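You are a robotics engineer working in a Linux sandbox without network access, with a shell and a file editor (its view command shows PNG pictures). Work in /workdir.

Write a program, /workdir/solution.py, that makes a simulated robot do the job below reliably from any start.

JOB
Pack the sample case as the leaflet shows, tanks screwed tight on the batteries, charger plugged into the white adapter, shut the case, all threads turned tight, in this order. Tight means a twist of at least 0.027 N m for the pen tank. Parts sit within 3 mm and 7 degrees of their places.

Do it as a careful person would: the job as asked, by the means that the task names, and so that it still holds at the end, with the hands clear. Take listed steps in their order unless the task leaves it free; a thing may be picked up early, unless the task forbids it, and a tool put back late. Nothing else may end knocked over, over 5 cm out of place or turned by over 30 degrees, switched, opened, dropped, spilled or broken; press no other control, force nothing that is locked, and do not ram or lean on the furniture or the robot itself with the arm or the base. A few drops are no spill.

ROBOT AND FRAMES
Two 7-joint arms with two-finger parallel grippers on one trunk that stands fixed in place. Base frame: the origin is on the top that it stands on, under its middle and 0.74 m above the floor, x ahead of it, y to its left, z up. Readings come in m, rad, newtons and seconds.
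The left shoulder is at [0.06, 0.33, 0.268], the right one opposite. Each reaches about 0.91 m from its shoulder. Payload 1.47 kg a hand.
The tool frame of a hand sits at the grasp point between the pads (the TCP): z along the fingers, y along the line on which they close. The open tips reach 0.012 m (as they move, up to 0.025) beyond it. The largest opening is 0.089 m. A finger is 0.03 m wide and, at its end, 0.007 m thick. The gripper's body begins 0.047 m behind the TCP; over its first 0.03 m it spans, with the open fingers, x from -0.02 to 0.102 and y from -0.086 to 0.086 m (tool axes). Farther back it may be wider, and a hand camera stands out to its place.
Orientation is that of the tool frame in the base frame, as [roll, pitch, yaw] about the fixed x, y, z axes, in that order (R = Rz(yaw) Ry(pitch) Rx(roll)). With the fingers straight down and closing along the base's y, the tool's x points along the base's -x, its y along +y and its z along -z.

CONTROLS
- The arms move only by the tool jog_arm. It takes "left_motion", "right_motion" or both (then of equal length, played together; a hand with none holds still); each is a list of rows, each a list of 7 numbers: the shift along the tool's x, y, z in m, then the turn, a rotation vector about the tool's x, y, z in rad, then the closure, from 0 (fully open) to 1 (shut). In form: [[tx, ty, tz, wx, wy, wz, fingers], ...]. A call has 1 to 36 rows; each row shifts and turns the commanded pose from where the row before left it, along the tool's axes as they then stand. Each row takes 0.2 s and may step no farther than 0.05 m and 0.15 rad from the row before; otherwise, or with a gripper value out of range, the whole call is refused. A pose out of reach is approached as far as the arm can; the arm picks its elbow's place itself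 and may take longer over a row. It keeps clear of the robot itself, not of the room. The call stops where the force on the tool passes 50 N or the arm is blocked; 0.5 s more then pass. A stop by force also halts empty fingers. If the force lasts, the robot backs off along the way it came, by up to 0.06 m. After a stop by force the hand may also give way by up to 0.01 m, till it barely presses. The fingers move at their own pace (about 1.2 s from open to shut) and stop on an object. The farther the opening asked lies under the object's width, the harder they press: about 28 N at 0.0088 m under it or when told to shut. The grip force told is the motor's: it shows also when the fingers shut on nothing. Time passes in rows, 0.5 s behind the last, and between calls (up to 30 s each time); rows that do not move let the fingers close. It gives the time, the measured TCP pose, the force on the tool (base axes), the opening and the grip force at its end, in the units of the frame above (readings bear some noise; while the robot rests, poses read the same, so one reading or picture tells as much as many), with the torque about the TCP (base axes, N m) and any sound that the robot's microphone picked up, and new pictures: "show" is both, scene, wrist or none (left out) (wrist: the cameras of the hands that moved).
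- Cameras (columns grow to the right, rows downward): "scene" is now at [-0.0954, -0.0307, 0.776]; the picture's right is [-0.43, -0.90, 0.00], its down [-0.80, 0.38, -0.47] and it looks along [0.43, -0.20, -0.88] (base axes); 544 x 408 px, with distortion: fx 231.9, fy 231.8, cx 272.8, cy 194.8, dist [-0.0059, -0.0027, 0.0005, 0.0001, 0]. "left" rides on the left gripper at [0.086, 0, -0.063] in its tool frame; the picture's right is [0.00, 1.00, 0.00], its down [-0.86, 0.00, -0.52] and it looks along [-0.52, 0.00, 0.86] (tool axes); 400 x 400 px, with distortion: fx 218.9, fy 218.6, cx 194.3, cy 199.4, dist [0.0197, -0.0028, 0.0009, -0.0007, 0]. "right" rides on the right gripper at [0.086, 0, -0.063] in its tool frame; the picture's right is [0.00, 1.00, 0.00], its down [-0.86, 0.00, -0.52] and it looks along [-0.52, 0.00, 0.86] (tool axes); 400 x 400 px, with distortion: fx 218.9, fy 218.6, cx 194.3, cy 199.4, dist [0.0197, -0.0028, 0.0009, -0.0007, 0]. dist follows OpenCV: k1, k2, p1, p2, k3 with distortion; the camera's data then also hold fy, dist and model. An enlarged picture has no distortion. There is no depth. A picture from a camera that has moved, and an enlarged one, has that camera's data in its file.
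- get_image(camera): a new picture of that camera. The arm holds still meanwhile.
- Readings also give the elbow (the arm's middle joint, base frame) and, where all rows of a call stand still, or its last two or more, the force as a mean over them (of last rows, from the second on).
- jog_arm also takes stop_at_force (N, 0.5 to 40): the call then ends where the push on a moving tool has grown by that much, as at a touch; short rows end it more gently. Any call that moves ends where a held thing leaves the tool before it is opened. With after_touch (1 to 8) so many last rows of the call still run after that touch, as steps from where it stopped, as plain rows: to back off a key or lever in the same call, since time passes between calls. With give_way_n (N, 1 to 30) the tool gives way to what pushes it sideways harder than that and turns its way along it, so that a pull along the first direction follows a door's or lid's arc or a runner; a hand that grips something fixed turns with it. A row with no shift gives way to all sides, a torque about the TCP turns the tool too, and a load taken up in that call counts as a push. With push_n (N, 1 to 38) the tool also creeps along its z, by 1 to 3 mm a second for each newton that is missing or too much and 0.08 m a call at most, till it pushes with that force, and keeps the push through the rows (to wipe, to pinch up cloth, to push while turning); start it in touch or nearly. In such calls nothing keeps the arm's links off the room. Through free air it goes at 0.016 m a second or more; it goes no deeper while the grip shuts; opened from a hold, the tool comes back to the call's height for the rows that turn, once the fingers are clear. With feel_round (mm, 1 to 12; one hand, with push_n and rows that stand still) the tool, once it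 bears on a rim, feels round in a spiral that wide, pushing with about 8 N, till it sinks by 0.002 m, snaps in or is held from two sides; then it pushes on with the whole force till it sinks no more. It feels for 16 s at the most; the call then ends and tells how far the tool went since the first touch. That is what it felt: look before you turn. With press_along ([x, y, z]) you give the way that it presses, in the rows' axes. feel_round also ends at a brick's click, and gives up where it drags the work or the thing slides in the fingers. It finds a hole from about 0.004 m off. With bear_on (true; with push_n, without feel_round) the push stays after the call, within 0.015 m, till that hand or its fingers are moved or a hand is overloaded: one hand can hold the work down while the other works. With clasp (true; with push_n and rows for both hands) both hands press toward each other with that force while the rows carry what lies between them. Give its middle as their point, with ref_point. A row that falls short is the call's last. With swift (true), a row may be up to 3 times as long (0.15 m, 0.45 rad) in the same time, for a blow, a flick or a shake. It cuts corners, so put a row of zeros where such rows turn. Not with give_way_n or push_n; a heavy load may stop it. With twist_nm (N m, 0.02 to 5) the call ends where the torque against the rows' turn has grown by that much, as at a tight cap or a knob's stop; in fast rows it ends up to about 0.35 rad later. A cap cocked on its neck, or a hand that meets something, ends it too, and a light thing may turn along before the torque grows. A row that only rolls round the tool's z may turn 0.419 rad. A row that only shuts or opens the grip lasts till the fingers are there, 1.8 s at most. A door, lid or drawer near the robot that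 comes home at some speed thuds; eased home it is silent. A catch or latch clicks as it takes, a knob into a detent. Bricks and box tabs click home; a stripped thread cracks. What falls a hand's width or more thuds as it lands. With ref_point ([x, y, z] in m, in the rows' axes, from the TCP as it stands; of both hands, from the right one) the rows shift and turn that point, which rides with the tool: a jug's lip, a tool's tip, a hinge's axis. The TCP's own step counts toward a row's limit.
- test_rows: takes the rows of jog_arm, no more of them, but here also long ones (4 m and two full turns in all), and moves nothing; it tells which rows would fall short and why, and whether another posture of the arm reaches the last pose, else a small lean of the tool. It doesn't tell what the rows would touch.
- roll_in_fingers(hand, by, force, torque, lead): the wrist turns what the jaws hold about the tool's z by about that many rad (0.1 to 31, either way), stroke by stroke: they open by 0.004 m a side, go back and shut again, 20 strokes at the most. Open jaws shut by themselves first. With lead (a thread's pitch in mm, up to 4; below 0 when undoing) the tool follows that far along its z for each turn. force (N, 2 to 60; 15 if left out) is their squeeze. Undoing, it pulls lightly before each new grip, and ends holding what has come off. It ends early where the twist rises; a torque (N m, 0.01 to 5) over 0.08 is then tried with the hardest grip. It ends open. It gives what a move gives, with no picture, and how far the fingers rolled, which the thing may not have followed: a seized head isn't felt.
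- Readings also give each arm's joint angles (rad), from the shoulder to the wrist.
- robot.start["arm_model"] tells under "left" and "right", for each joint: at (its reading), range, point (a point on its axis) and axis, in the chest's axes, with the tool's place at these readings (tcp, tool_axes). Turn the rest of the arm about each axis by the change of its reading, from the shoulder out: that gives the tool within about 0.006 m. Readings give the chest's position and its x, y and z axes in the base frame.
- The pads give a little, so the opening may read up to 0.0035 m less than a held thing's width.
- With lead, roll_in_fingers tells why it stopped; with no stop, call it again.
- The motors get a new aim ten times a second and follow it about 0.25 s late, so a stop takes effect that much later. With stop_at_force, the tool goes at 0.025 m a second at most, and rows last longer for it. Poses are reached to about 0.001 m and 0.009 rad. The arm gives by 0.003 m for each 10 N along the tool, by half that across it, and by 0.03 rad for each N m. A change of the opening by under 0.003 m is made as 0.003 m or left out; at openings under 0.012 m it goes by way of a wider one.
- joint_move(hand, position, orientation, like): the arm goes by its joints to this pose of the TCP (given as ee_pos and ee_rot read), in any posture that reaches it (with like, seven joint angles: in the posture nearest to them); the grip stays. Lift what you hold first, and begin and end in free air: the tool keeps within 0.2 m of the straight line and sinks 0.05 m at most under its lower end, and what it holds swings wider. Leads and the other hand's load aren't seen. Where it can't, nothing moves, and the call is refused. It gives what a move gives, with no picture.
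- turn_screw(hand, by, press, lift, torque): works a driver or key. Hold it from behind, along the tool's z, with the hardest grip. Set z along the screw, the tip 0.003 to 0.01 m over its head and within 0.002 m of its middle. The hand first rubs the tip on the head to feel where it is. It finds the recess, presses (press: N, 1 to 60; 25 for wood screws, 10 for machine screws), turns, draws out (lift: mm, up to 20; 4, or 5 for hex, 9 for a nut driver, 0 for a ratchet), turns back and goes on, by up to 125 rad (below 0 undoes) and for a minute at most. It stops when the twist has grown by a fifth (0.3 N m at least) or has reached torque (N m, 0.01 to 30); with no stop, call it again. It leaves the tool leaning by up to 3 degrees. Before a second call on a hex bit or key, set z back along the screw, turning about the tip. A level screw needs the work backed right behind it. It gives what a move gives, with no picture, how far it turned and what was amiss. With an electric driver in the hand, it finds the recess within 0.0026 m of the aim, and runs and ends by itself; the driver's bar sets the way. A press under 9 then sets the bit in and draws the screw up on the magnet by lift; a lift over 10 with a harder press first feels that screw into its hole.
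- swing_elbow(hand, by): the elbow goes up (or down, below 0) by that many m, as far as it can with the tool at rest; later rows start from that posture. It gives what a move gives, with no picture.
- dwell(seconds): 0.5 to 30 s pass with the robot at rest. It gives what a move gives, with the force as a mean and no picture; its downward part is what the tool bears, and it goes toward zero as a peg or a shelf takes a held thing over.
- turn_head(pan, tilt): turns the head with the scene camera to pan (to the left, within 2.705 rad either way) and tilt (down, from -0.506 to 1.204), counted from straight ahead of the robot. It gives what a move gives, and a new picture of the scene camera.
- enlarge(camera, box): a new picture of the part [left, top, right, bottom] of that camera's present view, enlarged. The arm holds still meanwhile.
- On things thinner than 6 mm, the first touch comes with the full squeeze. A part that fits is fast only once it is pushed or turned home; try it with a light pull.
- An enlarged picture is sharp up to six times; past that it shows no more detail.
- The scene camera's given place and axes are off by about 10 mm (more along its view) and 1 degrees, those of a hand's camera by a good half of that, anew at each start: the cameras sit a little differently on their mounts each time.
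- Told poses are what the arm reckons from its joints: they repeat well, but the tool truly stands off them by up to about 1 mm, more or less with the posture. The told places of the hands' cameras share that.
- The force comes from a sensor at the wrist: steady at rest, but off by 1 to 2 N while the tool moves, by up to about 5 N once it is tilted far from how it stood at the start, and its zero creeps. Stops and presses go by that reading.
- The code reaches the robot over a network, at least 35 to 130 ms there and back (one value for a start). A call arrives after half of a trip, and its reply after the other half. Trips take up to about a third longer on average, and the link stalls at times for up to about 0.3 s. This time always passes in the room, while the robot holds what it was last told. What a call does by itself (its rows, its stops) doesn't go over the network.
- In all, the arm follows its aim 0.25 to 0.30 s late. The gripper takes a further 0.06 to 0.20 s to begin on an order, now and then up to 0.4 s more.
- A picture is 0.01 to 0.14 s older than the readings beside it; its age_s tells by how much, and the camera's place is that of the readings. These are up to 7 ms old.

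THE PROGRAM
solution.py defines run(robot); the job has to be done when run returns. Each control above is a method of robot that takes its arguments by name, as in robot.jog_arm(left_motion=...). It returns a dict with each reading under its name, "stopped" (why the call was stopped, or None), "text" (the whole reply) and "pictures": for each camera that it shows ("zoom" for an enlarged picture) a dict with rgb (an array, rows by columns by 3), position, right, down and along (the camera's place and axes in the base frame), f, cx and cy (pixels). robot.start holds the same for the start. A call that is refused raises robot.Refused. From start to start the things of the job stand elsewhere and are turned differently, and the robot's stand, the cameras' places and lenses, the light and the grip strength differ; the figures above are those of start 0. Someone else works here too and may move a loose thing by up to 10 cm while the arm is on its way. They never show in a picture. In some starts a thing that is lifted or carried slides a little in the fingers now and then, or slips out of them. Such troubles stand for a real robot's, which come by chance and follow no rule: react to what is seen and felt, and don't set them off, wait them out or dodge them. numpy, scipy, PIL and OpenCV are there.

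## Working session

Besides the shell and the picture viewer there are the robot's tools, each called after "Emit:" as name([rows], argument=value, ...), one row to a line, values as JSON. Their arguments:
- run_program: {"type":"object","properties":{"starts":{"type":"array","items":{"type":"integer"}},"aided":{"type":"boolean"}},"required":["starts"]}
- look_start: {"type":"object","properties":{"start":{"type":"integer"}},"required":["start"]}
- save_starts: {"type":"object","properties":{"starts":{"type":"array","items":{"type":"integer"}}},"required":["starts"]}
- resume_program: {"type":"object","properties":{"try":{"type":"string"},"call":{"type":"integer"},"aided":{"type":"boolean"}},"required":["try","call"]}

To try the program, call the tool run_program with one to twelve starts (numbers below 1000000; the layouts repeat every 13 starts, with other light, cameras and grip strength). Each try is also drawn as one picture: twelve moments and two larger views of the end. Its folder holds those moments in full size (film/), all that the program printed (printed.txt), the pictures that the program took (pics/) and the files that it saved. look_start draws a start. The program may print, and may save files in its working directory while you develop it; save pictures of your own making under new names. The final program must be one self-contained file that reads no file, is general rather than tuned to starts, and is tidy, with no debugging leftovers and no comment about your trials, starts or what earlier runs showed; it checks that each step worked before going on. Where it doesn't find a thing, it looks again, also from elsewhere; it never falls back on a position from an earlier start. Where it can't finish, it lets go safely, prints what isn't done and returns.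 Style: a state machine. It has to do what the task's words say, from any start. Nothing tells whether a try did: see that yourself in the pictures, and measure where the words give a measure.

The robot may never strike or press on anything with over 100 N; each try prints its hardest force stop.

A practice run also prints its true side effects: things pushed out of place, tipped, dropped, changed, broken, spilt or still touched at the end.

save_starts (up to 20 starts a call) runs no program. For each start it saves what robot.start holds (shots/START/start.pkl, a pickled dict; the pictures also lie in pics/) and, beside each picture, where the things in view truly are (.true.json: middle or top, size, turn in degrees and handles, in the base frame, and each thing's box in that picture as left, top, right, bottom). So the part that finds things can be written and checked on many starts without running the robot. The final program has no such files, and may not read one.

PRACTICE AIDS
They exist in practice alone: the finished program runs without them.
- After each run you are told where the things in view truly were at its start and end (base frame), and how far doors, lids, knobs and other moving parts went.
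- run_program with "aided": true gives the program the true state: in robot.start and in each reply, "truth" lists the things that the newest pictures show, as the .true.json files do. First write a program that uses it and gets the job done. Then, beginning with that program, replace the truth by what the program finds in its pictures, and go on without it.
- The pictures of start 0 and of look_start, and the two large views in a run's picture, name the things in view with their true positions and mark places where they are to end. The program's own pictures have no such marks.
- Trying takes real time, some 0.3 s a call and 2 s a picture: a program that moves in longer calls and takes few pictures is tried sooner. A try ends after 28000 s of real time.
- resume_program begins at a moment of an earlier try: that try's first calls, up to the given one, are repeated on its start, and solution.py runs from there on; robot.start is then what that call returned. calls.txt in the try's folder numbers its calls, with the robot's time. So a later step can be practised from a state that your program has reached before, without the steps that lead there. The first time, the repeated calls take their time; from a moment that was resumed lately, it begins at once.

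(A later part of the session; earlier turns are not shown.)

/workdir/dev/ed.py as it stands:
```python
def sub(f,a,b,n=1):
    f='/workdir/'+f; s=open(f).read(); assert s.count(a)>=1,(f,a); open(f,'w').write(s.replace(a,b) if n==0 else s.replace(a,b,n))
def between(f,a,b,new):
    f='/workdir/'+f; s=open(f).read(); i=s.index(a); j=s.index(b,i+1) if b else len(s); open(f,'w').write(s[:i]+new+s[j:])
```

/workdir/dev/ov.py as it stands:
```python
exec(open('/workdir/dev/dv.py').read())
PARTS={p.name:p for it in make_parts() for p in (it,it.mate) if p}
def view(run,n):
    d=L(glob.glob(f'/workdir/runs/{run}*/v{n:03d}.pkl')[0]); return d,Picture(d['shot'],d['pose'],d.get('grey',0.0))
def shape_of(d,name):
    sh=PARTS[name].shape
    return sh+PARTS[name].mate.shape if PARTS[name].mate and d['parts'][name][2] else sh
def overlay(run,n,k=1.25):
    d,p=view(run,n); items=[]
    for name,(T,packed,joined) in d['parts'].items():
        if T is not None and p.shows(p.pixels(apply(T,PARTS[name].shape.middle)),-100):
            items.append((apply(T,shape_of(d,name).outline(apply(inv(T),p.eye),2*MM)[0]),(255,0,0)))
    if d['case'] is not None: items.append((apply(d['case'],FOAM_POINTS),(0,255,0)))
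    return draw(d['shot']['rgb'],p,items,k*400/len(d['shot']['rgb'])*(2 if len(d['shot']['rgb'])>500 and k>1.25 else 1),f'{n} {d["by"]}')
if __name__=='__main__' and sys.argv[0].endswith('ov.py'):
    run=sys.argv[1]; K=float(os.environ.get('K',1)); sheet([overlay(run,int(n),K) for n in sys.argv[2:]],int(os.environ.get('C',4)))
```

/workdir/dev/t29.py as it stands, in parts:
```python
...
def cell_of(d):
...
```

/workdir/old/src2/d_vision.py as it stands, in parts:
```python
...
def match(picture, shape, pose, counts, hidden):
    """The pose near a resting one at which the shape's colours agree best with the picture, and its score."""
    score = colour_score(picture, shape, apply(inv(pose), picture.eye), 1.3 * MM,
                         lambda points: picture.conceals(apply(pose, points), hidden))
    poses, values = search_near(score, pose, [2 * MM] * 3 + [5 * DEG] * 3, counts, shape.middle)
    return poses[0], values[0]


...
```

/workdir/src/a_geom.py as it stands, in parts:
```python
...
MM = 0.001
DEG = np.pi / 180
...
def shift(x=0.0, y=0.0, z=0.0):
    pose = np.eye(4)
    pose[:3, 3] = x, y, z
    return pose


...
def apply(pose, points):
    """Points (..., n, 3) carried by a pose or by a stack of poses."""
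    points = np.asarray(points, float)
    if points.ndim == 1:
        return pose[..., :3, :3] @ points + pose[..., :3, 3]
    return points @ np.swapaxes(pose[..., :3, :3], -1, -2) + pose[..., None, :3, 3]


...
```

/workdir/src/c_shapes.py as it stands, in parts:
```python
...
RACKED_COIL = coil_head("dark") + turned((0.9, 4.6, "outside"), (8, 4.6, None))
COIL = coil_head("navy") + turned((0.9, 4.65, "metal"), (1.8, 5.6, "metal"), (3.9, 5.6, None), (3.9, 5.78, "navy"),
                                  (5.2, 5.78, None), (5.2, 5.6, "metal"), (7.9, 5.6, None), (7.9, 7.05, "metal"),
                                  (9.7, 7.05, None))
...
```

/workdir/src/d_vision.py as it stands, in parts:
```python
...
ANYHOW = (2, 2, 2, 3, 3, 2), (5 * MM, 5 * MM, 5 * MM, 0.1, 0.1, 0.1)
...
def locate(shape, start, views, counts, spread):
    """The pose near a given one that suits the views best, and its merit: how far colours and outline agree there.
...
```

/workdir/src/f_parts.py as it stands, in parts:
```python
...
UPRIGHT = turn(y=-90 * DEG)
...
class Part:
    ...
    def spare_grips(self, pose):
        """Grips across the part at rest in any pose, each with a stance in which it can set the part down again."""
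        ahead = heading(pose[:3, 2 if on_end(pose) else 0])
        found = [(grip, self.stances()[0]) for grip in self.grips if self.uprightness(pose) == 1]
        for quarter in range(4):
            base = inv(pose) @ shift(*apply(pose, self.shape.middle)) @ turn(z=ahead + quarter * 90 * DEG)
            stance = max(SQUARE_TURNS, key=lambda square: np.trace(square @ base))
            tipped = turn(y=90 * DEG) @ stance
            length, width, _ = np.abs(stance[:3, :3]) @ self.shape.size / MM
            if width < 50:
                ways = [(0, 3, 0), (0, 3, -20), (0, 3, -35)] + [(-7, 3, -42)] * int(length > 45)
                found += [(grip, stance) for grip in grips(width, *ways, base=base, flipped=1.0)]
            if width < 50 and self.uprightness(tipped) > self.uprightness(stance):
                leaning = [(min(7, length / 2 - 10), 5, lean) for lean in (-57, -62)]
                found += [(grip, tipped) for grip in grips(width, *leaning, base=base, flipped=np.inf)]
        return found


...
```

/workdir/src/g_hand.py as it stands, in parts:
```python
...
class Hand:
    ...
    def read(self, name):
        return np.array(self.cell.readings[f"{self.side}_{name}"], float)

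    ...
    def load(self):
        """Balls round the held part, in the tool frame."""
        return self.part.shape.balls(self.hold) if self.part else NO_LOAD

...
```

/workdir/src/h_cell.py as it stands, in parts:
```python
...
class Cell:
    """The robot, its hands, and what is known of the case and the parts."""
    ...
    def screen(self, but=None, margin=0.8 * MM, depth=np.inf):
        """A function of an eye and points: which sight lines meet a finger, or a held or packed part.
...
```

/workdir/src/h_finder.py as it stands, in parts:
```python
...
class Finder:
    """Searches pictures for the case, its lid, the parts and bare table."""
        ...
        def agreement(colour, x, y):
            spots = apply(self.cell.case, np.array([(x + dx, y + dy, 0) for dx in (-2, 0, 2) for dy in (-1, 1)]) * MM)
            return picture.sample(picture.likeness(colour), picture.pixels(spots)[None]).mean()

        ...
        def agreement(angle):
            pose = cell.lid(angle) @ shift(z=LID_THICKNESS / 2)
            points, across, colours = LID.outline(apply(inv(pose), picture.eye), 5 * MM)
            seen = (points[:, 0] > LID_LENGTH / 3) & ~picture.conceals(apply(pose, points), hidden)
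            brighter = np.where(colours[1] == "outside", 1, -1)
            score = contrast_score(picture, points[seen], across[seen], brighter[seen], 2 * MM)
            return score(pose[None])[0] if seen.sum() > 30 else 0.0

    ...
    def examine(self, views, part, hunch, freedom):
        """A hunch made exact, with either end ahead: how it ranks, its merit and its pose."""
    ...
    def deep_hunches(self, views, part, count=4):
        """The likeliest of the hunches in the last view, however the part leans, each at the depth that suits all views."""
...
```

```bash
cd /workdir && sed -n 150,420p runs/037_start61/log.txt | grep -v -E "still|true |held |slid |sight " | cut -c1-170
```

```text
START_THREAD white battery [call 232, t 355, real 739]
    v50 misfit [-23.33  -1.23  -0.45] [0.02 0.16 0.31]
    v50 touch True [ 2.88 -0.02  0.23] [ 1.8 -3.2 -4.1]
    v50 touch True [ 0.5   0.96 -0.42] [ 2.2 -0.5 -2.9]
    v50 turned [-4.81  0.73 -0.61] [0.7 4.6 0.6] [-0.3   0.12 -0.21]
    v50 pulled -2.36 [-0.68  0.91 -0.44] [ 2.3  0.  -1. ]
    v50 pulled -0.22 [ 0.5   1.13 -0.16] [ 2.8 -1.9 -2.1]
    v50 pulled 1.73 [1.28 1.08 0.27] [ 3.1 -3.2 -3.5]
TIGHTEN white battery [call 257, t 389, real 805]
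    v50 rolled 12.93 0.01
    v50 rolled 0.02 0.01
PLACE white battery [call 261, t 461, real 919]
    v51 case 0.15 [ 13.14 -10.72  -0.41   0.01   0.    -0.39]
  TROUBLE the case is not where it was [call 268]
RECOVER white battery [call 268, t 472, real 938]
SEARCH white battery [call 268, t 472, real 938]
    v52 case 1.0 [ 0.93 -1.15  0.28  0.01  0.17  0.07]
PLACE white battery [call 278, t 484, real 965]
    v53 case 1.0 [-1.32  1.45  0.31  0.13  0.02 -0.24]
    v55 seat white battery [ 0.01 -0.24 -0.12] [0.7 0.3 0.2] fd 0.0
    v56 seated white battery 0.7 0.82 [ 0.6  -0.14 -0.03] [-0.08 -0.   -0.23]
PICK tank 2 [call 300, t 518, real 1021]
    v56 pick tank 2 right 2 2.24
    v57 resting tank 2 0.83 [-1.56  2.76  0.   -0.5   0.07 -0.06]
HAND_OVER tank 2 [call 310, t 531, real 1040]
PICK purple battery [call 327, t 553, real 1076]
    v60 pick purple battery right 2 6.0
    v61 resting purple battery 0.86 [-0.54  0.47  0.    0.5   0.23 -0.24]
START_THREAD purple battery [call 341, t 577, real 1115]
    v66 misfit [-21.9   -1.74  -1.07] [-0.01  0.09  1.03]
    v66 touch True [ 1.53 -0.17 -0.36] [ 1.8 -0.2 -3.7]
    v66 turned [-3.86 -0.69  0.06] [0.  5.2 0.2] [-0.25  0.18 -0.31]
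    v66 pulled -2.25 [ 0.01 -0.24  0.33] [ 2.7  0.9 -1.9]
    v66 pulled -1.61 [ 0.59 -0.44  0.29] [ 3.   0.  -1.9]
    v66 pulled 0.51 [ 1.54 -0.15  0.46] [ 4.1 -1.2 -3.7]
  TROUBLE the tank's thread did not take [call 365]
RECOVER purple battery [call 365, t 621, real 1216]
  TROUBLE the left hand is caught [call 367]
RECOVER purple battery [call 367, t 623, real 1221]
START_THREAD purple battery [call 371, t 628, real 1228]
    v71 misfit [-21.76  -1.79  -1.43] [-0.01  1.7   1.3 ]
    v75 misfit [-21.45  -0.1    0.51] [-0.02  0.19  0.42]
    v75 touch True [ 1.42 -0.15 -0.11] [ 2.4 -0.5 -3.8]
    v75 turned [-3.78 -0.19  0.27] [ 1.7  4.1 -0.1] [-0.37  0.14 -0.29]
    v75 pulled -2.69 [-0.46 -0.62  0.74] [ 3.6  0.8 -1.3]
    v75 pulled -1.16 [ 0.83 -0.37  0.87] [ 4.4 -0.7 -2. ]
    v75 pulled 0.42 [ 2.   -0.18  0.56] [ 4.3 -2.1 -2.5]
  TROUBLE the tank's thread did not take [call 395]
RECOVER purple battery [call 395, t 660, real 1301]
PUT_DOWN purple battery [call 397, t 663, real 1306]
PICK purple battery [call 406, t 679, real 1331]
    v76 pick purple battery right 2 3.64
    v77 resting purple battery 0.71 [ 0.46 -0.16  0.    0.2   0.    0.15]
START_THREAD purple battery [call 414, t 688, real 1343]
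    v82    adopted -0.41 -2.39
    v82 misfit [-21.21  -1.26   0.04] [ 0.02 -2.11  0.72]
    v82 touch True [ 1.    0.21 -0.11] [ 1.4 -0.4 -3. ]
    v82 turned [-3.91 -1.12 -0.09] [1.2 3.7 0.4] [-0.33  0.13 -0.21]
    v82 pulled -3.09 [-0.46 -0.76 -0.22] [ 2.6  0.6 -0.9]
    v82 pulled -1.58 [ 0.72 -1.07  0.16] [ 3.5 -0.6 -1.7]
    v82 pulled 0.62 [ 1.57 -0.57  0.28] [ 4.  -2.1 -3. ]
  TROUBLE the tank's thread did not take [call 437]
RECOVER purple battery [call 437, t 720, real 1400]
START_THREAD purple battery [call 439, t 723, real 1404]
    v87 misfit [-21.71  -0.6    0.78] [-0.    0.29  0.23]
    v87 touch True [ 0.84 -0.31 -0.94] [ 1.4 -0.4 -3. ]
    v87 turned [-4.51 -1.25  0.26] [ 0.5  4.9 -0.1] [-0.29  0.16 -0.26]
    v87 pulled -2.77 [-0.86 -1.04  0.38] [ 2.8  0.9 -1.6]
    v87 pulled -1.7 [-0.03 -1.41  0.67] [ 3.  -0.2 -2.1]
    v87 pulled 1.21 [ 1.48 -1.12  0.72] [ 3.3 -2.8 -3.4]
  TROUBLE the tank's thread did not take [call 459]
RECOVER purple battery [call 459, t 754, real 1460]
PUT_DOWN purple battery [call 461, t 757, real 1465]
PICK purple battery [call 470, t 774, real 1490]
    v88 pick purple battery right 2 3.65
    v89 resting purple battery 0.72 [-0.06  0.05  0.    0.14  0.    0.11]
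START_THREAD purple battery [call 478, t 783, real 1503]
    v94 misfit [-20.94  -1.32  -0.81] [-0.01  0.3   0.58]
    v94 touch True [ 2.77  0.05 -0.15] [ 1.7 -0.2 -3.7]
    v94 turned [-2.69 -1.69 -0.08] [1.5 4.3 0.2] [-0.3   0.15 -0.27]
    v94 pulled -2.64 [ 1.07 -1.26  0.58] [ 3.2  0.9 -1.6]
    v94 pulled -1.42 [ 1.96 -1.48  0.6 ] [ 3.9 -0.3 -2.2]
    v94 pulled 0.05 [ 2.65 -0.92  0.37] [ 4.7 -1.4 -2.8]
  TROUBLE the tank's thread did not take [call 502]
RECOVER purple battery [call 502, t 815, real 1571]
START_THREAD purple battery [call 504, t 818, real 1575]
    v99    adopted -0.34 4.11
    v99 misfit [-20.25  -0.1   -0.27] [-0.02 -0.57  4.17]
    v103 misfit [-22.45   0.47   0.54] [ 0.01  0.12 -0.51]
    v103 touch True [ 1.24 -0.28 -0.5 ] [ 2.5 -0.6 -3.6]
    v103 turned [-3.88 -0.28 -1.73] [ 0.8  4.2 -0.1] [-0.34  0.1  -0.13]
    v103 pulled -2.99 [-0.46 -0.4  -0.76] [ 1.1  1.7 -1.9]
    v103 pulled -1.73 [ 0.51 -0.2  -0.6 ] [ 1.3  0.2 -2.3]
    v103 pulled 1.55 [ 1.98  0.1  -0.8 ] [ 2.  -2.6 -3.9]
TIGHTEN purple battery [call 531, t 849, real 1636]
    v103 rolled 12.79 0.01
    v103 rolled 0.02 0.01
PLACE purple battery [call 535, t 923, real 1747]
    v104 case 1.0 [ 0.33 -0.69  0.16  0.23 -0.05  0.2 ]
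    v106 seat purple battery [0.17 0.14 0.29] [0.6 0.1 1.4] fd 0.0
    v107 seated purple battery 0.69 0.88 [ 0.19  0.09 -0.02] [-0.08  0.   -0.09]
PICK car adapter [call 554, t 946, real 1783]
    v107 pick car adapter right 0 2.89
    v108 resting car adapter 0.86 [-1.6   2.08  0.    0.04 -0.01 -0.21]
PLACE car adapter [call 567, t 967, real 1808]
    v109 case 1.0 [-0.7   0.49  0.45  0.13  0.   -0.23]
    v111 seat car adapter [ 0.21  0.22 -0.79] [ 0.8 -0.6  0.3] fd 0.0
    v112 seated car adapter 0.84 0.61 [ 0.33 -0.42 -0.01] [-0.03 -0.01  0.07]
PICK white adapter [call 583, t 989, real 1844]
    v112 pick white adapter left 0 1.56
    v113 resting white adapter 0.96 [0.28 0.77 0.   0.16 0.6  0.09]
STAND_UP white adapter [call 596, t 1011, real 1873]
PICK charger [call 604, t 1025, real 1893]
    v114 pick charger right 0 3.58
    v115 resting charger 0.79 [-1.48  1.38  0.    0.18  0.08  0.16]
PLUG_IN charger [call 615, t 1043, real 1914]
DROP charger  right [0.22 0.04 0.07] in case [-0.23  0.28  0.04]
  TROUBLE the charger slipped out of the right hand [call 618]
RECOVER charger [call 618, t 1047, real 1920]
```

```bash
cd /workdir && python3 - <<'E'
import pickle,glob,numpy as np
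last=None
for n in range(7,56):
    d=pickle.load(open('runs/037_start61/v%03d.pkl'%n,'rb'))
    t=[t for t in d['truth'] or [] if t['name']=='sample case']
    if t: print(n,d['call'],d['by'],np.round(t[0]['centre'],3),t[0].get('yaw'))
E
sed -n 255,270p runs/037_start61/calls.txt | cut -c1-200; ls runs/037_start61/film
```

```text
7 25 visit [ 0.301 -0.258  0.013] 77.0
8 33 visit [ 0.301 -0.258  0.013] 77.0
9 43 visit [ 0.301 -0.258  0.013] 77.0
10 49 visit [ 0.301 -0.258  0.013] 77.0
11 61 find_lid [ 0.301 -0.258  0.013] 77.0
12 69 view_of [ 0.301 -0.258  0.013] 77.0
13 88 visit [ 0.301 -0.258  0.013] 77.0
14 91 view_of [ 0.301 -0.258  0.013] 77.0
15 96 view_of [ 0.301 -0.258  0.013] 77.0
16 102 view_of [ 0.351 -0.299  0.013] 70.0
17 113 check_hold [ 0.351 -0.299  0.013] 70.0
18 120 reach_mouthpiece [ 0.351 -0.299  0.013] 70.0
19 127 check_hold [ 0.351 -0.299  0.013] 70.0
20 133 view_of [ 0.351 -0.299  0.013] 70.0
21 142 check_hold [ 0.351 -0.299  0.013] 70.0
22 146 check_hold [ 0.351 -0.299  0.013] 70.0
23 147 check_hold [ 0.351 -0.299  0.013] 70.0
24 148 joined_pose [ 0.351 -0.299  0.013] 70.0
25 149 joined_pose [ 0.351 -0.299  0.013] 70.0
26 151 check_hold [ 0.351 -0.299  0.013] 70.0
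27 152 check_hold [ 0.351 -0.299  0.013] 70.0
28 153 joined_pose [ 0.351 -0.299  0.013] 70.0
29 154 joined_pose [ 0.351 -0.299  0.013] 70.0
30 171 check_hold [ 0.351 -0.299  0.013] 70.0
31 175 check_hold [ 0.351 -0.299  0.013] 70.0
32 176 check_hold [ 0.351 -0.299  0.013] 70.0
33 177 joined_pose [ 0.351 -0.299  0.013] 70.0
34 178 joined_pose [ 0.351 -0.299  0.013] 70.0
35 180 check_hold [ 0.351 -0.299  0.013] 70.0
36 181 check_hold [ 0.351 -0.299  0.013] 70.0
37 182 joined_pose [ 0.351 -0.299  0.013] 70.0
38 183 joined_pose [ 0.351 -0.299  0.013] 70.0
39 200 check_hold [ 0.351 -0.299  0.013] 70.0
40 207 view_of [ 0.351 -0.299  0.013] 70.0
41 215 check_hold [ 0.351 -0.299  0.013] 70.0
42 219 check_hold [ 0.351 -0.299  0.013] 70.0
43 220 check_hold [ 0.351 -0.299  0.013] 70.0
44 221 joined_pose [ 0.351 -0.299  0.013] 70.0
45 222 joined_pose [ 0.351 -0.299  0.013] 70.0
46 236 check_hold [ 0.351 -0.299  0.013] 70.0
47 240 check_hold [ 0.351 -0.299  0.013] 70.0
48 241 check_hold [ 0.351 -0.299  0.013] 70.0
49 242 joined_pose [ 0.351 -0.299  0.013] 70.0
50 243 joined_pose [ 0.351 -0.299  0.013] 70.0
51 268 check_case [ 0.351 -0.299  0.013] 70.0
52 278 visit [ 0.351 -0.299  0.013] 70.0
53 284 check_case [ 0.351 -0.299  0.013] 70.0
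54 285 check_hold [ 0.351 -0.299  0.013] 70.0
55 287 check_hold [ 0.351 -0.299  0.013] 70.0
255 386.1 s jog_arm
256 387.8 s jog_arm
257 388.7 s jog_arm
258 446.5 s roll_in_fingers
259 458.3 s roll_in_fingers
260 459.6 s jog_arm
261 460.7 s jog_arm
262 462.9 s joint_move
263 464.2 s joint_move
264 465.9 s joint_move
265 467.8 s joint_move
266 470.0 s joint_move
267 472.1 s joint_move
268 472.3 s enlarge
269 474.6 s joint_move
270 476.7 s joint_move
00_0s.png
01_51s.png
02_130s.png
03_233s.png
04_371s.png
05_651s.png
06_957s.png
07_1180s.png
08_1464s.png
09_1902s.png
10_2340s.png
11_2759s.png
```

```bash
cd /workdir && sed -n 94,108p runs/037_start61/calls.txt | cut -c1-200; cat dev/t29.py | head -40; python3 - <<'E'
import pickle,glob,numpy as np
np.set_printoptions(precision=3,suppress=True)
for n in (14,15,16,17):
    d=pickle.load(open('runs/037_start61/v%03d.pkl'%n,'rb'))
    print(n,[ (t['name'],t['centre'],t.get('yaw'),t.get('tilt'),{k:v for k,v in t.items() if 'angle' in k or 'turn' in k}) for t in d['truth'] if 'case' in t['name']])
    for s,h in d['hands'].items(): print(s,h[0][:3,3],h[0][:3,2],h[0][:3,0])
E
K=1 C=3 python3 dev/ov.py 037_start61 14 15 16
```

```text
94 147.3 s joint_move
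95 149.0 s joint_move
96 149.1 s enlarge
97 158.6 s joint_move
98 160.7 s joint_move
99 163.0 s jog_arm
100 164.8 s joint_move
101 167.3 s joint_move
102 167.5 s enlarge
103 168.7 s jog_arm
104 170.4 s jog_arm
105 172.1 s jog_arm
106 173.6 s jog_arm
107 175.3 s jog_arm
108 177.0 s jog_arm
exec(open('/workdir/dev/ov.py').read())
def cell_of(d):
    m=mock(0); c=m.cell; c.case=d['case']
    for s,(tool,op,name,hold) in d['hands'].items():
        h=c.hands[s]; c.readings[s+'_ee_pos']=tool[:3,3]; c.readings[s+'_ee_rot']=Rotation.from_matrix(tool[:3,:3]).as_euler('xyz'); c.readings[s+'_grip_width']=op; h.hold=hold
        h.part=next((p for p in c.parts if p.name==name),None)
    for p in list(c.items):
        if p.mate and d['parts'][p.name][2]: p.join_mate()
    for p in c.parts:
        T,p.packed,_=d['parts'][p.name]; p.known=T is not None; p.pose=T
        if p.packed: p.seat=inv(c.case)@T
    return c
def views(run,by):
    for f in sorted(glob.glob(f'/workdir/runs/{run}*/v*.pkl')):
        d=L(f)
        if d['by'] in by: yield f.split('/')[-2][-2:],d,Picture(d['shot'],d['pose'],d['grey'])
if sys.argv[0].endswith('t29.py'):
  ims=[]; Cell.note=lambda *a:0; R=[]
  for s,d,p in views('026',('check_case',)):
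    c=cell_of(d); before=c.case; o=case_outline(c.screen(margin=2*MM)); P=o(p,c.case)[0]
    T,share=fit([(p,o)],c.case,[0.01,0.01,0.001,0.003,0.003,0.1],2*MM)
    R.append((share,len(P),s,d['n'],d['hands'][d['side']][2],d,p,P,np.linalg.norm(offset(before,T)[:3])*1e3))
  R.sort(key=lambda r:r[0]); print([(round(r[0],2),)+r[1:5]+(round(r[8],1),) for r in R[:16]],len(R),np.median([r[0] for r in R]))
  seen=set()
  for r in R:
    if (r[2],r[4]) not in seen and len(ims)<4: seen.add((r[2],r[4])); ims.append(draw(r[5]['shot']['rgb'],r[6],[(apply(r[5]['case'],r[7]),(0,255,0))],.85,str(r[2:5])))
  sheet(ims,4)
14 [('sample case', [0.301, -0.258, 0.013], 77.0, 0, {})]
left [ 0.305 -0.071  0.095] [-0.151  0.002 -0.988] [ 0.988 -0.002 -0.151]
right [ 0.382 -0.738  0.158] [-0.002  0.008 -1.   ] [ 1.     0.004 -0.002]
15 [('sample case', [0.301, -0.258, 0.013], 77.0, 0, {})]
left [ 0.288 -0.042  0.091] [ 0.002 -0.479 -0.878] [-0.003 -0.878  0.479]
right [ 0.382 -0.738  0.158] [-0.002  0.008 -1.   ] [ 1.     0.004 -0.002]
16 [('sample case', [0.351, -0.299, 0.013], 70.0, 0, {})]
left [0.542 0.238 0.414] [ 0.041 -0.016 -0.999] [ 0.999 -0.021  0.041]
right [ 0.274 -0.074  0.081] [-0.332  0.046 -0.942] [-0.933  0.129  0.335]
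17 [('sample case', [0.351, -0.299, 0.013], 70.0, 0, {})]
left [0.542 0.238 0.414] [ 0.041 -0.016 -0.999] [ 0.999 -0.021  0.041]
right [0.34  0.002 0.131] [ 0.003  0.259 -0.966] [ 0.004 -0.966 -0.259]
```

```bash
cd /workdir && grep -n -A60 "DROP charger" runs/037_start61/log.txt | cut -c1-170; K=1 C=4 python3 dev/ov.py 037_start61 118 119 120 121 122 123 124 125
```

```text
418:DROP charger  right [0.22 0.04 0.07] in case [-0.23  0.28  0.04]
419-  TROUBLE the charger slipped out of the right hand [call 618]
420-RECOVER charger [call 618, t 1047, real 1920]
421-SEARCH charger [call 618, t 1047, real 1920]
422-    v116 find charger [0.66 0.49 0.42 0.41 0.4 ]
423-PINPOINT charger [call 628, t 1058, real 1939]
424-    v118 pinpoint [0.86 0.86 0.85 0.57] 0.86 [253.8   61.49  12.89] [ 0.3  -0.95 -0.  ]
425-PICK charger [call 634, t 1068, real 1966]
426-    v118 pick charger None None inf
427-    v118 detour right 0.01 [ 0.27 -0.07  0.01] [-1.  0. -0.]
428-    v119 resting charger 0.89 [ 0.19 -0.56  0.    0.29 -1.9   0.28]
429-PUT_DOWN charger [call 648, t 1102, real 2006]
430-    v120    still 1.0 [ 0.49  0.01 -1.26 -0.    0.04  0.01]
431-    v120 held charger 1.0 0.92 [-0.57  0.1  -1.22  0.07  0.04 -0.18]
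432-        true plug-in char [ 1.27  0.27 -0.91] tilt 90 vs 89.95
433-PICK charger [call 655, t 1115, real 2025]
434-    v120 pick charger None None inf
435-    v120 detour right 0.04 [ 0.3  -0.07  0.01] [ 1. -0. -0.]
436-    v121 resting charger 0.89 [ 1.74 -0.45  0.   -6.04  0.15 -0.41]
437-  TROUBLE the right hand did not get hold of the charger [call 664]
438-RECOVER charger [call 664, t 1130, real 2045]
439-SEARCH charger [call 666, t 1134, real 2048]
440-    v122 find charger [0.62 0.46 0.39 0.34 0.33]
441-PINPOINT charger [call 678, t 1149, real 2069]
442-    v124 pinpoint [0.68 0.68 0.67 0.45] 0.68 [281.84 -70.94  10.65] [-1.   -0.01  0.01]
443-PICK charger [call 686, t 1161, real 2093]
444-    v124 pick charger None None inf
445-    v124 detour left 0.04 [ 0.36 -0.07  0.01] [-1.  0.  0.]
446-    v125 resting charger 0.72 [ 1.   -0.87  0.   -3.49 -0.31 -0.22]
447-PUT_DOWN charger [call 695, t 1187, real 2119]
448-    v126    still 1.0 [-0.17  0.08  0.42  0.12 -0.25 -0.13]
449-    v126 held charger 1.0 0.94 [ 0.14  0.18  0.44 -0.11 -0.25 -0.3 ]
450-        true plug-in char [ 0.86 -0.21 -0.01] tilt 90 vs 89.87
451-PICK charger [call 701, t 1199, real 2134]
452-    v126 pick charger None None inf
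453-    v126 detour right 0.04 [ 0.42 -0.04  0.01] [ 0. -1. -0.]
454-    v127 resting charger 0.89 [-0.03  0.2   0.   -5.76  0.34 -0.61]
455-  TROUBLE the right hand did not get hold of the charger [call 715]
456-RECOVER charger [call 715, t 1224, real 2166]
457-SEARCH charger [call 717, t 1228, real 2170]
458-    v128 find charger [0.61 0.44 0.42 0.32 0.29]
459-PINPOINT charger [call 724, t 1233, real 2182]
460-    v130 pinpoint [0.8  0.44 0.41 0.25] 0.8 [370.2  -70.66   9.44] [-1.    0.01 -0.  ]
461-PICK charger [call 734, t 1253, real 2210]
462-    v130 pick charger None None inf
463-    v130 detour left 0.01 [ 0.36 -0.08  0.01] [-0.71 -0.71 -0.  ]
464-    v131 resting charger 0.96 [-0.21 -0.14  0.   -0.58 -0.28  1.11]
465-PUT_DOWN charger [call 743, t 1275, real 2232]
466-    v132    still 0.91 [ 0.61  0.02 -1.06 -0.    0.14  0.  ]
467-    v132 held charger 0.91 0.93 [-0.26 -0.02 -1.2   0.09  0.14 -0.06]
468-        true plug-in char [ 1.21 -1.14  0.23] tilt 90 vs 89.89
469-PICK charger [call 749, t 1286, real 2245]
470-    v132 pick charger None None inf
471-    v132 detour right 0.04 [0.4  0.02 0.01] [-0. -1. -0.]
472-    v133 resting charger 0.79 [ 0.25  0.21  0.    2.88  1.8  -0.37]
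473-  TROUBLE the right hand did not get hold of the charger [call 760]
474-RECOVER charger [call 760, t 1306, real 2270]
475-SEARCH charger [call 762, t 1310, real 2274]
476-    v134 find charger [0.49 0.39 0.29 0.28 0.25]
477-    v135 find charger [0.42 0.39 0.39 0.39 0.33]
478-    v136 find charger [0.44 0.38 0.38 0.29 0.28]
```

View /workdir/pics/m1.png

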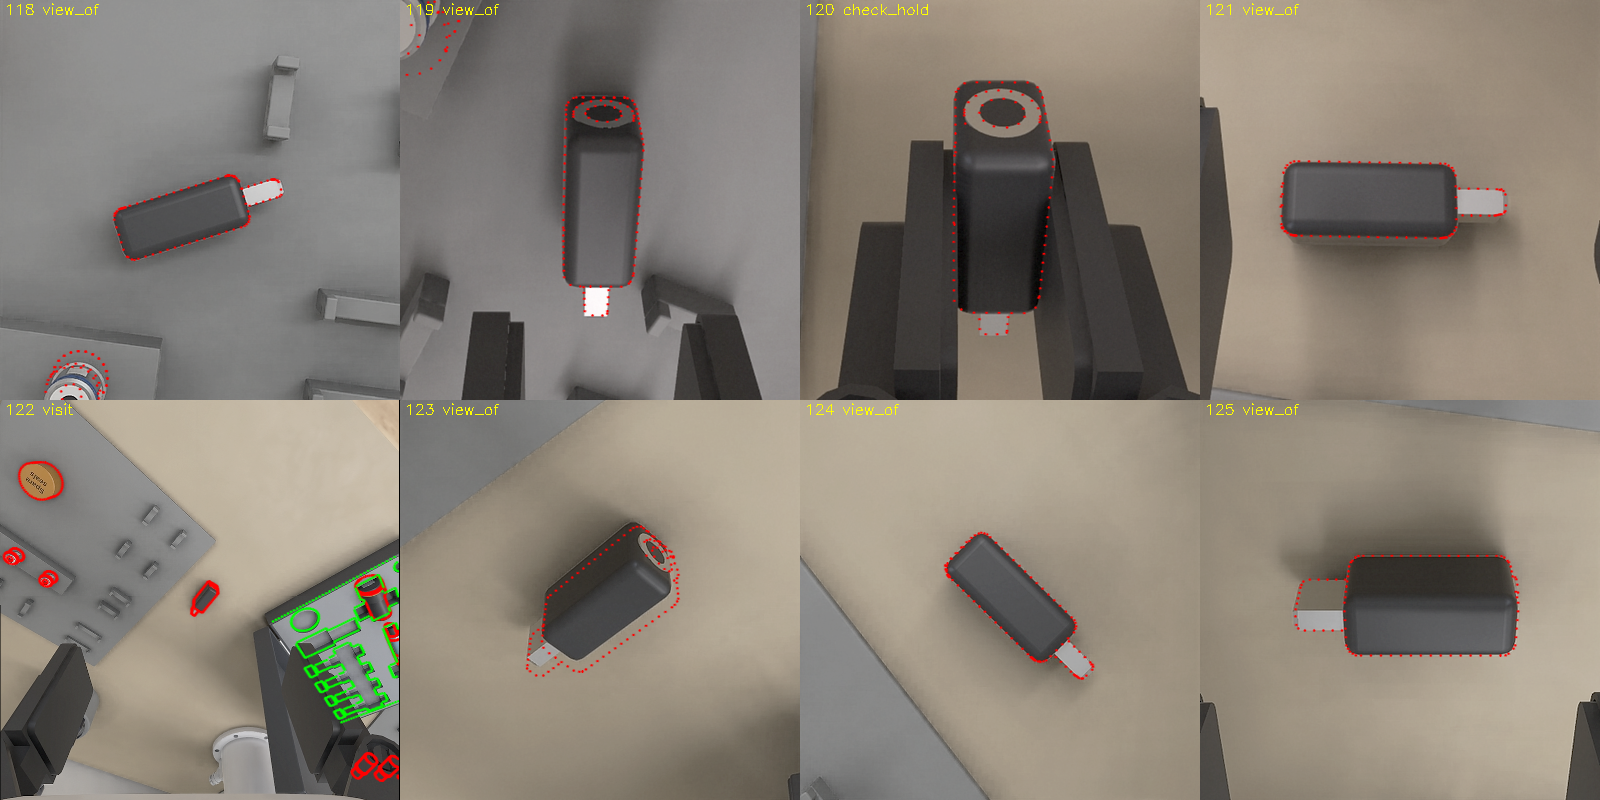

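```bash
cd /workdir && python3 - <<'E'
exec(open('dev/ed.py').read())
sub('src/f_parts.py',"""                leaning = [(min(7, length / 2 - 10), 5, lean) for lean in (-57, -62)]
""","""                end_to_end = abs(stance[1, 0]) > 0.5
                leaning = [(6 if end_to_end else min(7, length / 2 - 10), 5, lean) for lean in (-57, -62)]
""")
E
grep -A40 "DROP coil 3" runs/037_start61/log.txt | cut -c1-170; K=1 C=4 python3 dev/ov.py 037_start61 214 215 216 219 220 221 250 251
```

```text
DROP coil 3 joined right [0.26 0.14 0.07] in case [-0.22  0.39  0.05]
  TROUBLE the coil 3 slipped out of the right hand [call 1319]
RECOVER coil 3 [call 1319, t 2161, real 3572]
SEARCH coil 3 [call 1319, t 2161, real 3572]
    v214 find coil 3 [0.69 0.15 0.13 0.12 0.08]
PINPOINT coil 3 [call 1331, t 2174, real 3595]
    v216 pinpoint [0.22 0.19 0.17 0.16] 0.22 [269.09 144.83  13.14] [-0.41 -0.27  0.87]
  TROUBLE the coil 3 is not made out where it seemed to be [call 1339]
RECOVER coil 3 [call 1339, t 2186, real 3613]
SEARCH coil 3 [call 1339, t 2186, real 3613]
    v217 find coil 3 [0.35 0.1  0.09 0.08 0.07]
    v218 find coil 3 [0.31 0.1  0.07 0.07 0.07]
    v219 find coil 3 [0.33 0.12 0.1  0.1  0.08]
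    v219 find coil 3 [0.35 0.33 0.31 0.12 0.1 ]
PINPOINT coil 3 [call 1361, t 2212, real 3667]
    v221 pinpoint [0.38 0.23 0.18 0.14] 0.38 [265.04 143.29  13.81] [-0.01 -0.16  0.99]
  TROUBLE the coil 3 is not made out where it seemed to be [call 1369]
RECOVER coil 3 [call 1369, t 2231, real 3692]
SEARCH coil 3 [call 1369, t 2231, real 3692]
    v222 find coil 3 [0.17 0.1  0.07 0.06 0.06]
    v223 find coil 3 [0.17 0.1  0.07 0.06 0.04]
    v224 find coil 3 [0.17 0.12 0.11 0.1  0.1 ]
    v224 find coil 3 [0.17 0.17 0.17 0.12 0.11]
    v225 find coil 3 [0.09 0.09 0.04 0.04 0.04]
    v226 find coil 3 [0.18 0.18 0.08 0.07 0.06]
    v227 find coil 3 [0.17 0.13 0.12 0.12 0.12]
    v228 find coil 3 [0.14 0.13 0.12 0.11 0.07]
    v229 find coil 3 [0.02 0.01]
    v229 find coil 3 [0.18 0.18 0.17 0.17 0.17]
PINPOINT coil 3 [call 1425, t 2305, real 3829]
    v231 pinpoint [0.08 0.08 0.03 0.03] 0.08 [ 277.05 -260.06   45.84] [ 0.95 -0.31  0.04]
  TROUBLE the coil 3 is not made out where it seemed to be [call 1434]
RECOVER coil 3 [call 1434, t 2336, real 3864]
SEARCH coil 3 [call 1434, t 2336, real 3864]
    v232 find coil 3 [0.17 0.12 0.   0.  ]
    v233 find coil 3 [0.12 0.11 0.11 0.11 0.06]
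    v234 find coil 3 [0.07 0.05 0.04 0.03 0.01]
    v234 find coil 3 [0.17 0.12 0.12 0.11 0.11]
    v235 find coil 3 [0.17 0.11 0.1  0.1  0.09]
    v236 find coil 3 [0.17 0.16 0.16 0.15 0.15]
    v237 find coil 3 [0.16 0.13 0.11 0.08 0.06]
```

View /workdir/pics/m1.png

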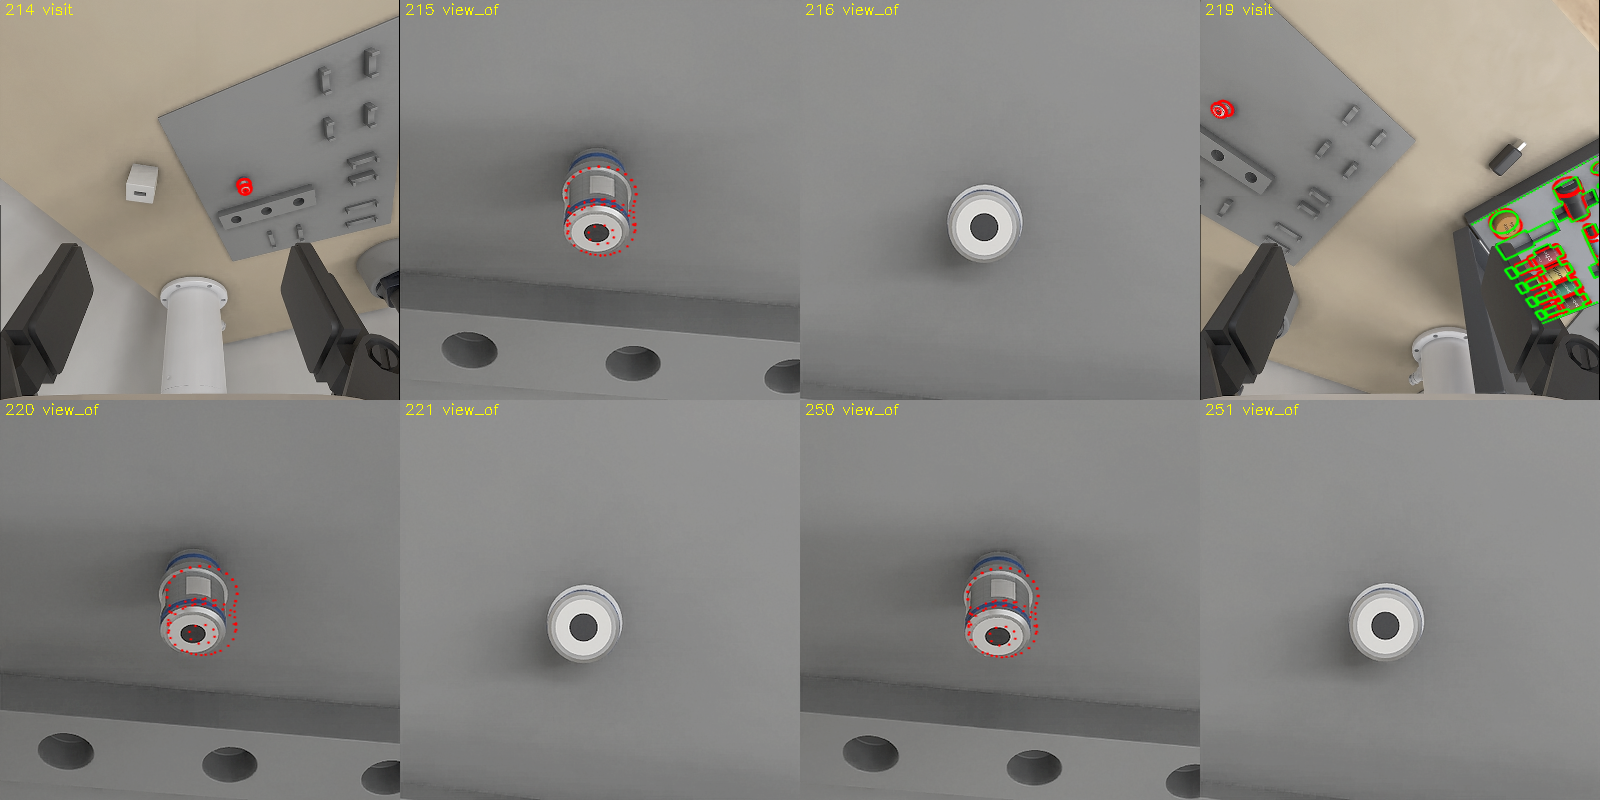

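```bash
cd /workdir && cat dev/t39.py; cat > dev/t43.py <<'E'
# pinpoint replay on all saved pairs of runs: t43.py RUN[,RUN] [starts]   (env N=name filter)
exec(open('/workdir/dev/t29.py').read())
import re
Cell.note=lambda *a:0
for run in sys.argv[1].split(','):
  for f in sorted(glob.glob(f'/workdir/runs/{run}_start*/log.txt')):
    r=f.split('/')[-2]
    if sys.argv[2:] and r[-2:] not in sys.argv[2:]: continue
    T=open(f).read().split('\n'); name=None; seen=set()
    for l in T:
        m=re.match(r'\s+v\d+ find (.*?) \[',l)
        if m: name=m.group(1)
        m=re.match(r'\s+v(\d+) pinpoint (.*)',l)
        if not m or m.group(1) in seen or os.environ.get('N','') not in name: continue
        seen.add(m.group(1)); n=int(m.group(1)); (d0,p0),(d1,p1)=view(r,n-1),view(r,n)
        c0,c=cell_of(d0),cell_of(d1); c.case_known=True; c.lid_angle=98*DEG; fd=Finder(c)
        try: part=next(q for q in c.parts if q.name==name); q0=next(q for q in c0.parts if q.name==name)
        except StopIteration: continue
        part.shape=COIL if part.shape is RACKED_COIL else part.shape; part.pose=q0.pose; part.known=False
        if part.pose is None: continue
        views=[(p0,c0.screen(q0)),(p1,c.screen(part))]; t0=time.time()
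        found=[x for h in fd.deep_hunches(views,part) for x in fd.examine(views,part,h,ANYHOW)]
        _,merit,pose=max(found,key=lambda x:x[0],default=(0,0,None))
        mid=apply(pose,part.shape.middle) if pose is not None else part.centre
        t=min(d1['truth'],key=lambda t:np.linalg.norm(mid-t['centre']))
        print(r,n,name,'merit %.2f'%merit,[round(float(agreement(part.shape,pose,[v],MM)(pose[None])[0]),2) for v in views] if pose is not None else '',t['name'][:14],((mid-t['centre'])*1e3).round(1),'tilt',t.get('tilt'),'vs %.0f'%np.degrees(np.arccos(abs(pose[2,0]))) if pose is not None else '','%.0fs'%(time.time()-t0),flush=True)
E
N=coil python3 dev/t43.py 036,037
```

```text
# pinpoint on saved pairs: t39.py RUN [starts]
exec(open('/workdir/dev/t29.py').read())
import re
ims=[]
for dirn in sorted(glob.glob(f'/workdir/runs/{sys.argv[1]}*')):
    run=dirn.split('/')[-1]
    if len(sys.argv)>2 and run[-2:] not in sys.argv[2:]: continue
    name=None; seen=[]
    for line in open(dirn+'/log.txt'):
        if line.startswith('PINPOINT'): name=1
        m=re.match(r'\s+v(\d+) (?:find (.*?) \[|pinpoint of (.*?) \[)',line)
        if name and m:
            n,name=int(m[1]),m[2] or m[3]; d1,p1=view(run,n-1); d,p=view(run,n); c1=cell_of(d1); c=cell_of(d); c.case_known=True; c.lid_angle=98*DEG; f=Finder(c)
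            part=next(q for q in c.parts if q.name==name); name=None
            if part.shape is RACKED_COIL: part.shape=COIL
            for cc in(c,c1):
                for q in cc.parts:
                    if q.name==part.name: q.known=False
                    if q.packed: q.pose=cc.case@q.seat
            V=[(p1,c1.screen()),(p,c.screen())]; t0=time.time()
            F=[k for h in f.deep_hunches(V,part) for k in f.examine(V,part,h,ANYHOW)]; F.sort(key=lambda k:-k[0]); s=''
            if F:
                T=F[0][2]; mid=apply(T,part.shape.middle); t=min(d['truth'],key=lambda t:np.linalg.norm(t['centre']-mid))
                s=((mid-t['centre'])*1e3).round(1),T[:3,0].round(2),t['name'][:9],t.get('tilt')
                for dd,pp in((d1,p1),(d,p)): ims.append(draw(dd['shot']['rgb'],pp,[(apply(T,part.shape.outline(apply(inv(T),pp.eye),2*MM)[0]),(255,0,0))],.5,f'{run[-2:]} {n} {F[0][1]:.2f}'))
            print(run[-2:],n,part.name,np.array([k[:2] for k in F[:3]]).round(2).tolist(),*s,'%.0fs'%(time.time()-t0),flush=True)
sheet(ims,8,os.environ.get('O','/workdir/pics/m1.png'))
036_start52 109 coil 3 merit 0.63 [0.9, 0.74] spare coil [-0.2 -0.2  0.5] tilt 93 vs 88 6s
036_start52 113 coil 3 merit 0.61 [0.9, 0.74] spare coil [-0.3 -0.3  0.6] tilt 93 vs 87 6s
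037_start59 111 coil 3 merit 0.63 [0.89, 0.67] spare coil [ 0.2  0.3 -0.2] tilt 0 vs 0 6sTraceback (most recent call last):
  File "/workdir/dev/t43.py", line 16, in <module>
    c0,c=cell_of(d0),cell_of(d1); c.case_known=True; c.lid_angle=98*DEG; fd=Finder(c)
         ~~~~~~~^^^^
  File "<string>", line 8, in cell_of
KeyError: 'charger'
```

```bash
cd /workdir && python3 - <<'E'
exec(open('dev/ed.py').read())
sub('dev/t29.py',"    for p in list(c.items):\n","    c.items=[p for p in c.items if p.name in d['parts']]\n    for p in list(c.items):\n")
E
N=coil python3 dev/t43.py 037 61 63 64
```

```text
037_start61 190 coil 1 merit 0.52 [0.52, 0.78] spare coil [-0.2 -0.8 -0.7] tilt 93 vs 87 6s
037_start61 205 coil 2 merit 0.66 [0.92, 0.83] spare coil [-1.  -0.8 -0.6] tilt 93 vs 83 6s
037_start61 216 coil 3 merit 0.22 [0.54, 0.51] spare coil [ 4.1  2.8 -1.9] tilt 0 vs 29 5s
037_start61 221 coil 3 merit 0.38 [0.83, 0.41] spare coil [ 0.   1.3 -1.2] tilt 0 vs 9 5s
037_start61 231 coil 3 merit 0.08 [0.33, 0.0] cherry sample  [-39.9  13.9  19.8] tilt 90 vs 87 3s
037_start61 241 coil 3 merit 0.20 [0.44, 0.3] tobacco sample [-37.5  14.8  -9.3] tilt 90 vs 54 5s
037_start61 251 coil 3 merit 0.25 [0.32, 0.61] spare coil [-3.2  0.3 -9.2] tilt 0 vs 21 5s
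037_start61 261 coil 3 merit 0.10 [0.31, 0.17] vanilla sample [-31.1  29.9  -8.7] tilt 90 vs 10 4s
037_start63 101 coil 1 merit 0.72 [0.6, 0.88] spare coil [-0.4 -0.   0.1] tilt 93 vs 87 6s
037_start63 124 coil 3 merit 0.68 [0.93, 0.91] spare coil [-0.4  0.5  0.4] tilt 93 vs 84 6s
037_start64 187 coil 1 merit 0.62 [0.92, 0.66] spare coil [-0.2  0.1 -0.8] tilt 0 vs 1 5s
037_start64 201 coil 3 merit 0.55 [0.6, 0.77] spare coil [0.3 0.1 0.5] tilt 93 vs 86 5s
```

```bash
cd /workdir && cat > /tmp/t.py <<'E'
exec(open('/workdir/dev/t29.py').read())
Cell.note=lambda *a:0
for r,n in (('037_start61',216),('037_start61',221),('037_start61',251),('037_start59',111),('037_start64',187)):
    (d0,p0),(d1,p1)=view(r,n-1),view(r,n); c0,c=cell_of(d0),cell_of(d1)
    name='coil 1' if n==187 else 'coil 3'
    q0=next(q for q in c0.parts if q.name==name); part=next(q for q in c.parts if q.name==name); part.shape=COIL; part.known=False
    t=min(d1['truth'],key=lambda t:np.linalg.norm(apply(q0.pose,COIL.middle)-t['centre']))
    T=shift(*t['centre'])@UPRIGHT@shift(*-COIL.middle); views=[(p0,c0.screen(q0)),(p1,c.screen(part))]
    pose,m=locate(COIL,T,views,*ANYHOW)
    print(n,round(m,2),[round(float(agreement(COIL,pose,[v],MM)(pose[None])[0]),2) for v in views],(apply(pose,COIL.middle)-t['centre'])*1e3,pose[:3,0], p1.pose[:3,2], 'rough',(apply(q0.pose,COIL.middle)-t['centre'])*1e3)
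    f=Finder(c); c.case_known=True; c.lid_angle=98*DEG; part.pose=q0.pose
    for h in f.deep_hunches(views,part): print('    ',((apply(h,COIL.middle)-t['centre'])*1e3).round(1),h[:3,0].round(2),agreement(COIL,h,views,2.5*MM)(h[None]))
    print('  true 2.5',agreement(COIL,T,views,2.5*MM)(T[None]))
E
python3 /tmp/t.py
```

```text
216 0.34 [0.84, 0.44] [-0.0098 -0.2312 -0.9559] [0.0357 0.0193 0.9992] [-0.0524 -0.0052 -0.9986] rough [ 3.8149 -1.7076  3.575 ]
     [ -0.2   1.2 -14.4] [0. 0. 1.] [0.6893]
     [-5.3  1.   2.8] [0.57 0.   0.82] [0.6914]
     [13.  -2.   3.2] [-0.98  0.21  0.  ] [0.5761]
     [ 7. 10.  4.] [-0.61 -0.67  0.42] [0.4791]
  true 2.5 [0.793]
221 0.39 [0.85, 0.37] [ 0.0248  1.2852 -1.2793] [-0.0191 -0.166   0.9859] [-0.0474 -0.0026 -0.9989] rough [ 4.125  -2.3799  3.575 ]
     [-5.3  1.   2.8] [0.57 0.   0.82] [0.731]
     [0.8 1.  0.6] [0. 0. 1.] [0.7004]
     [-5. -8.  4.] [0.45 0.78 0.42] [0.5179]
     [13.  -4.9  6.2] [-0.91  0.41  0.  ] [0.4872]
  true 2.5 [0.7808]
251 0.32 [0.52, 0.6] [-0.392  -0.1722 -0.7214] [0.0415 0.0762 0.9962] [-0.0514 -0.0025 -0.9987] rough [ 3.9866 -1.9558  3.575 ]
     [ -0.2   1.3 -14.4] [0. 0. 1.] [0.6561]
     [-5.3  1.   2.8] [0.57 0.   0.82] [0.6364]
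     [-13.    1.2 -11. ] [0.91 0.   0.42] [0.4638]
     [13.  -4.9  6.2] [-0.91  0.41  0.  ] [0.4785]
  true 2.5 [0.7893]
111 0.64 [0.9, 0.67] [ 0.1955  0.274  -0.226 ] [-0.005   0.0004  1.    ] [-0.0371 -0.038  -0.9986] rough [ 2.0486 -0.5408  3.575 ]
     [0.9 0.9 0.6] [0. 0. 1.] [0.801]
     [-5.2  0.9  2.8] [0.57 0.   0.82] [0.7306]
     [10. -5.  4.] [-0.83  0.37  0.42] [0.4958]
     [-5.9 10.2 -8. ] [ 0.45 -0.78  0.42] [0.4893]
  true 2.5 [0.7899]
187 0.63 [0.93, 0.65] [-0.1828  0.0803 -0.7371] [-0.0227 -0.0036  0.9997] [-0.0488 -0.0024 -0.9988] rough [-0.8505 -2.7225 -5.425 ]
     [-0.9 -0.  -2.4] [0. 0. 1.] [0.7488]
     [-6.5 -0.1  2.8] [0.57 0.   0.82] [0.7272]
     [-9.1 -5.8  4. ] [0.73 0.53 0.42] [0.5532]
     [-2.5 10.3  6. ] [ 0.28 -0.86  0.42] [0.4856]
  true 2.5 [0.7584]
```

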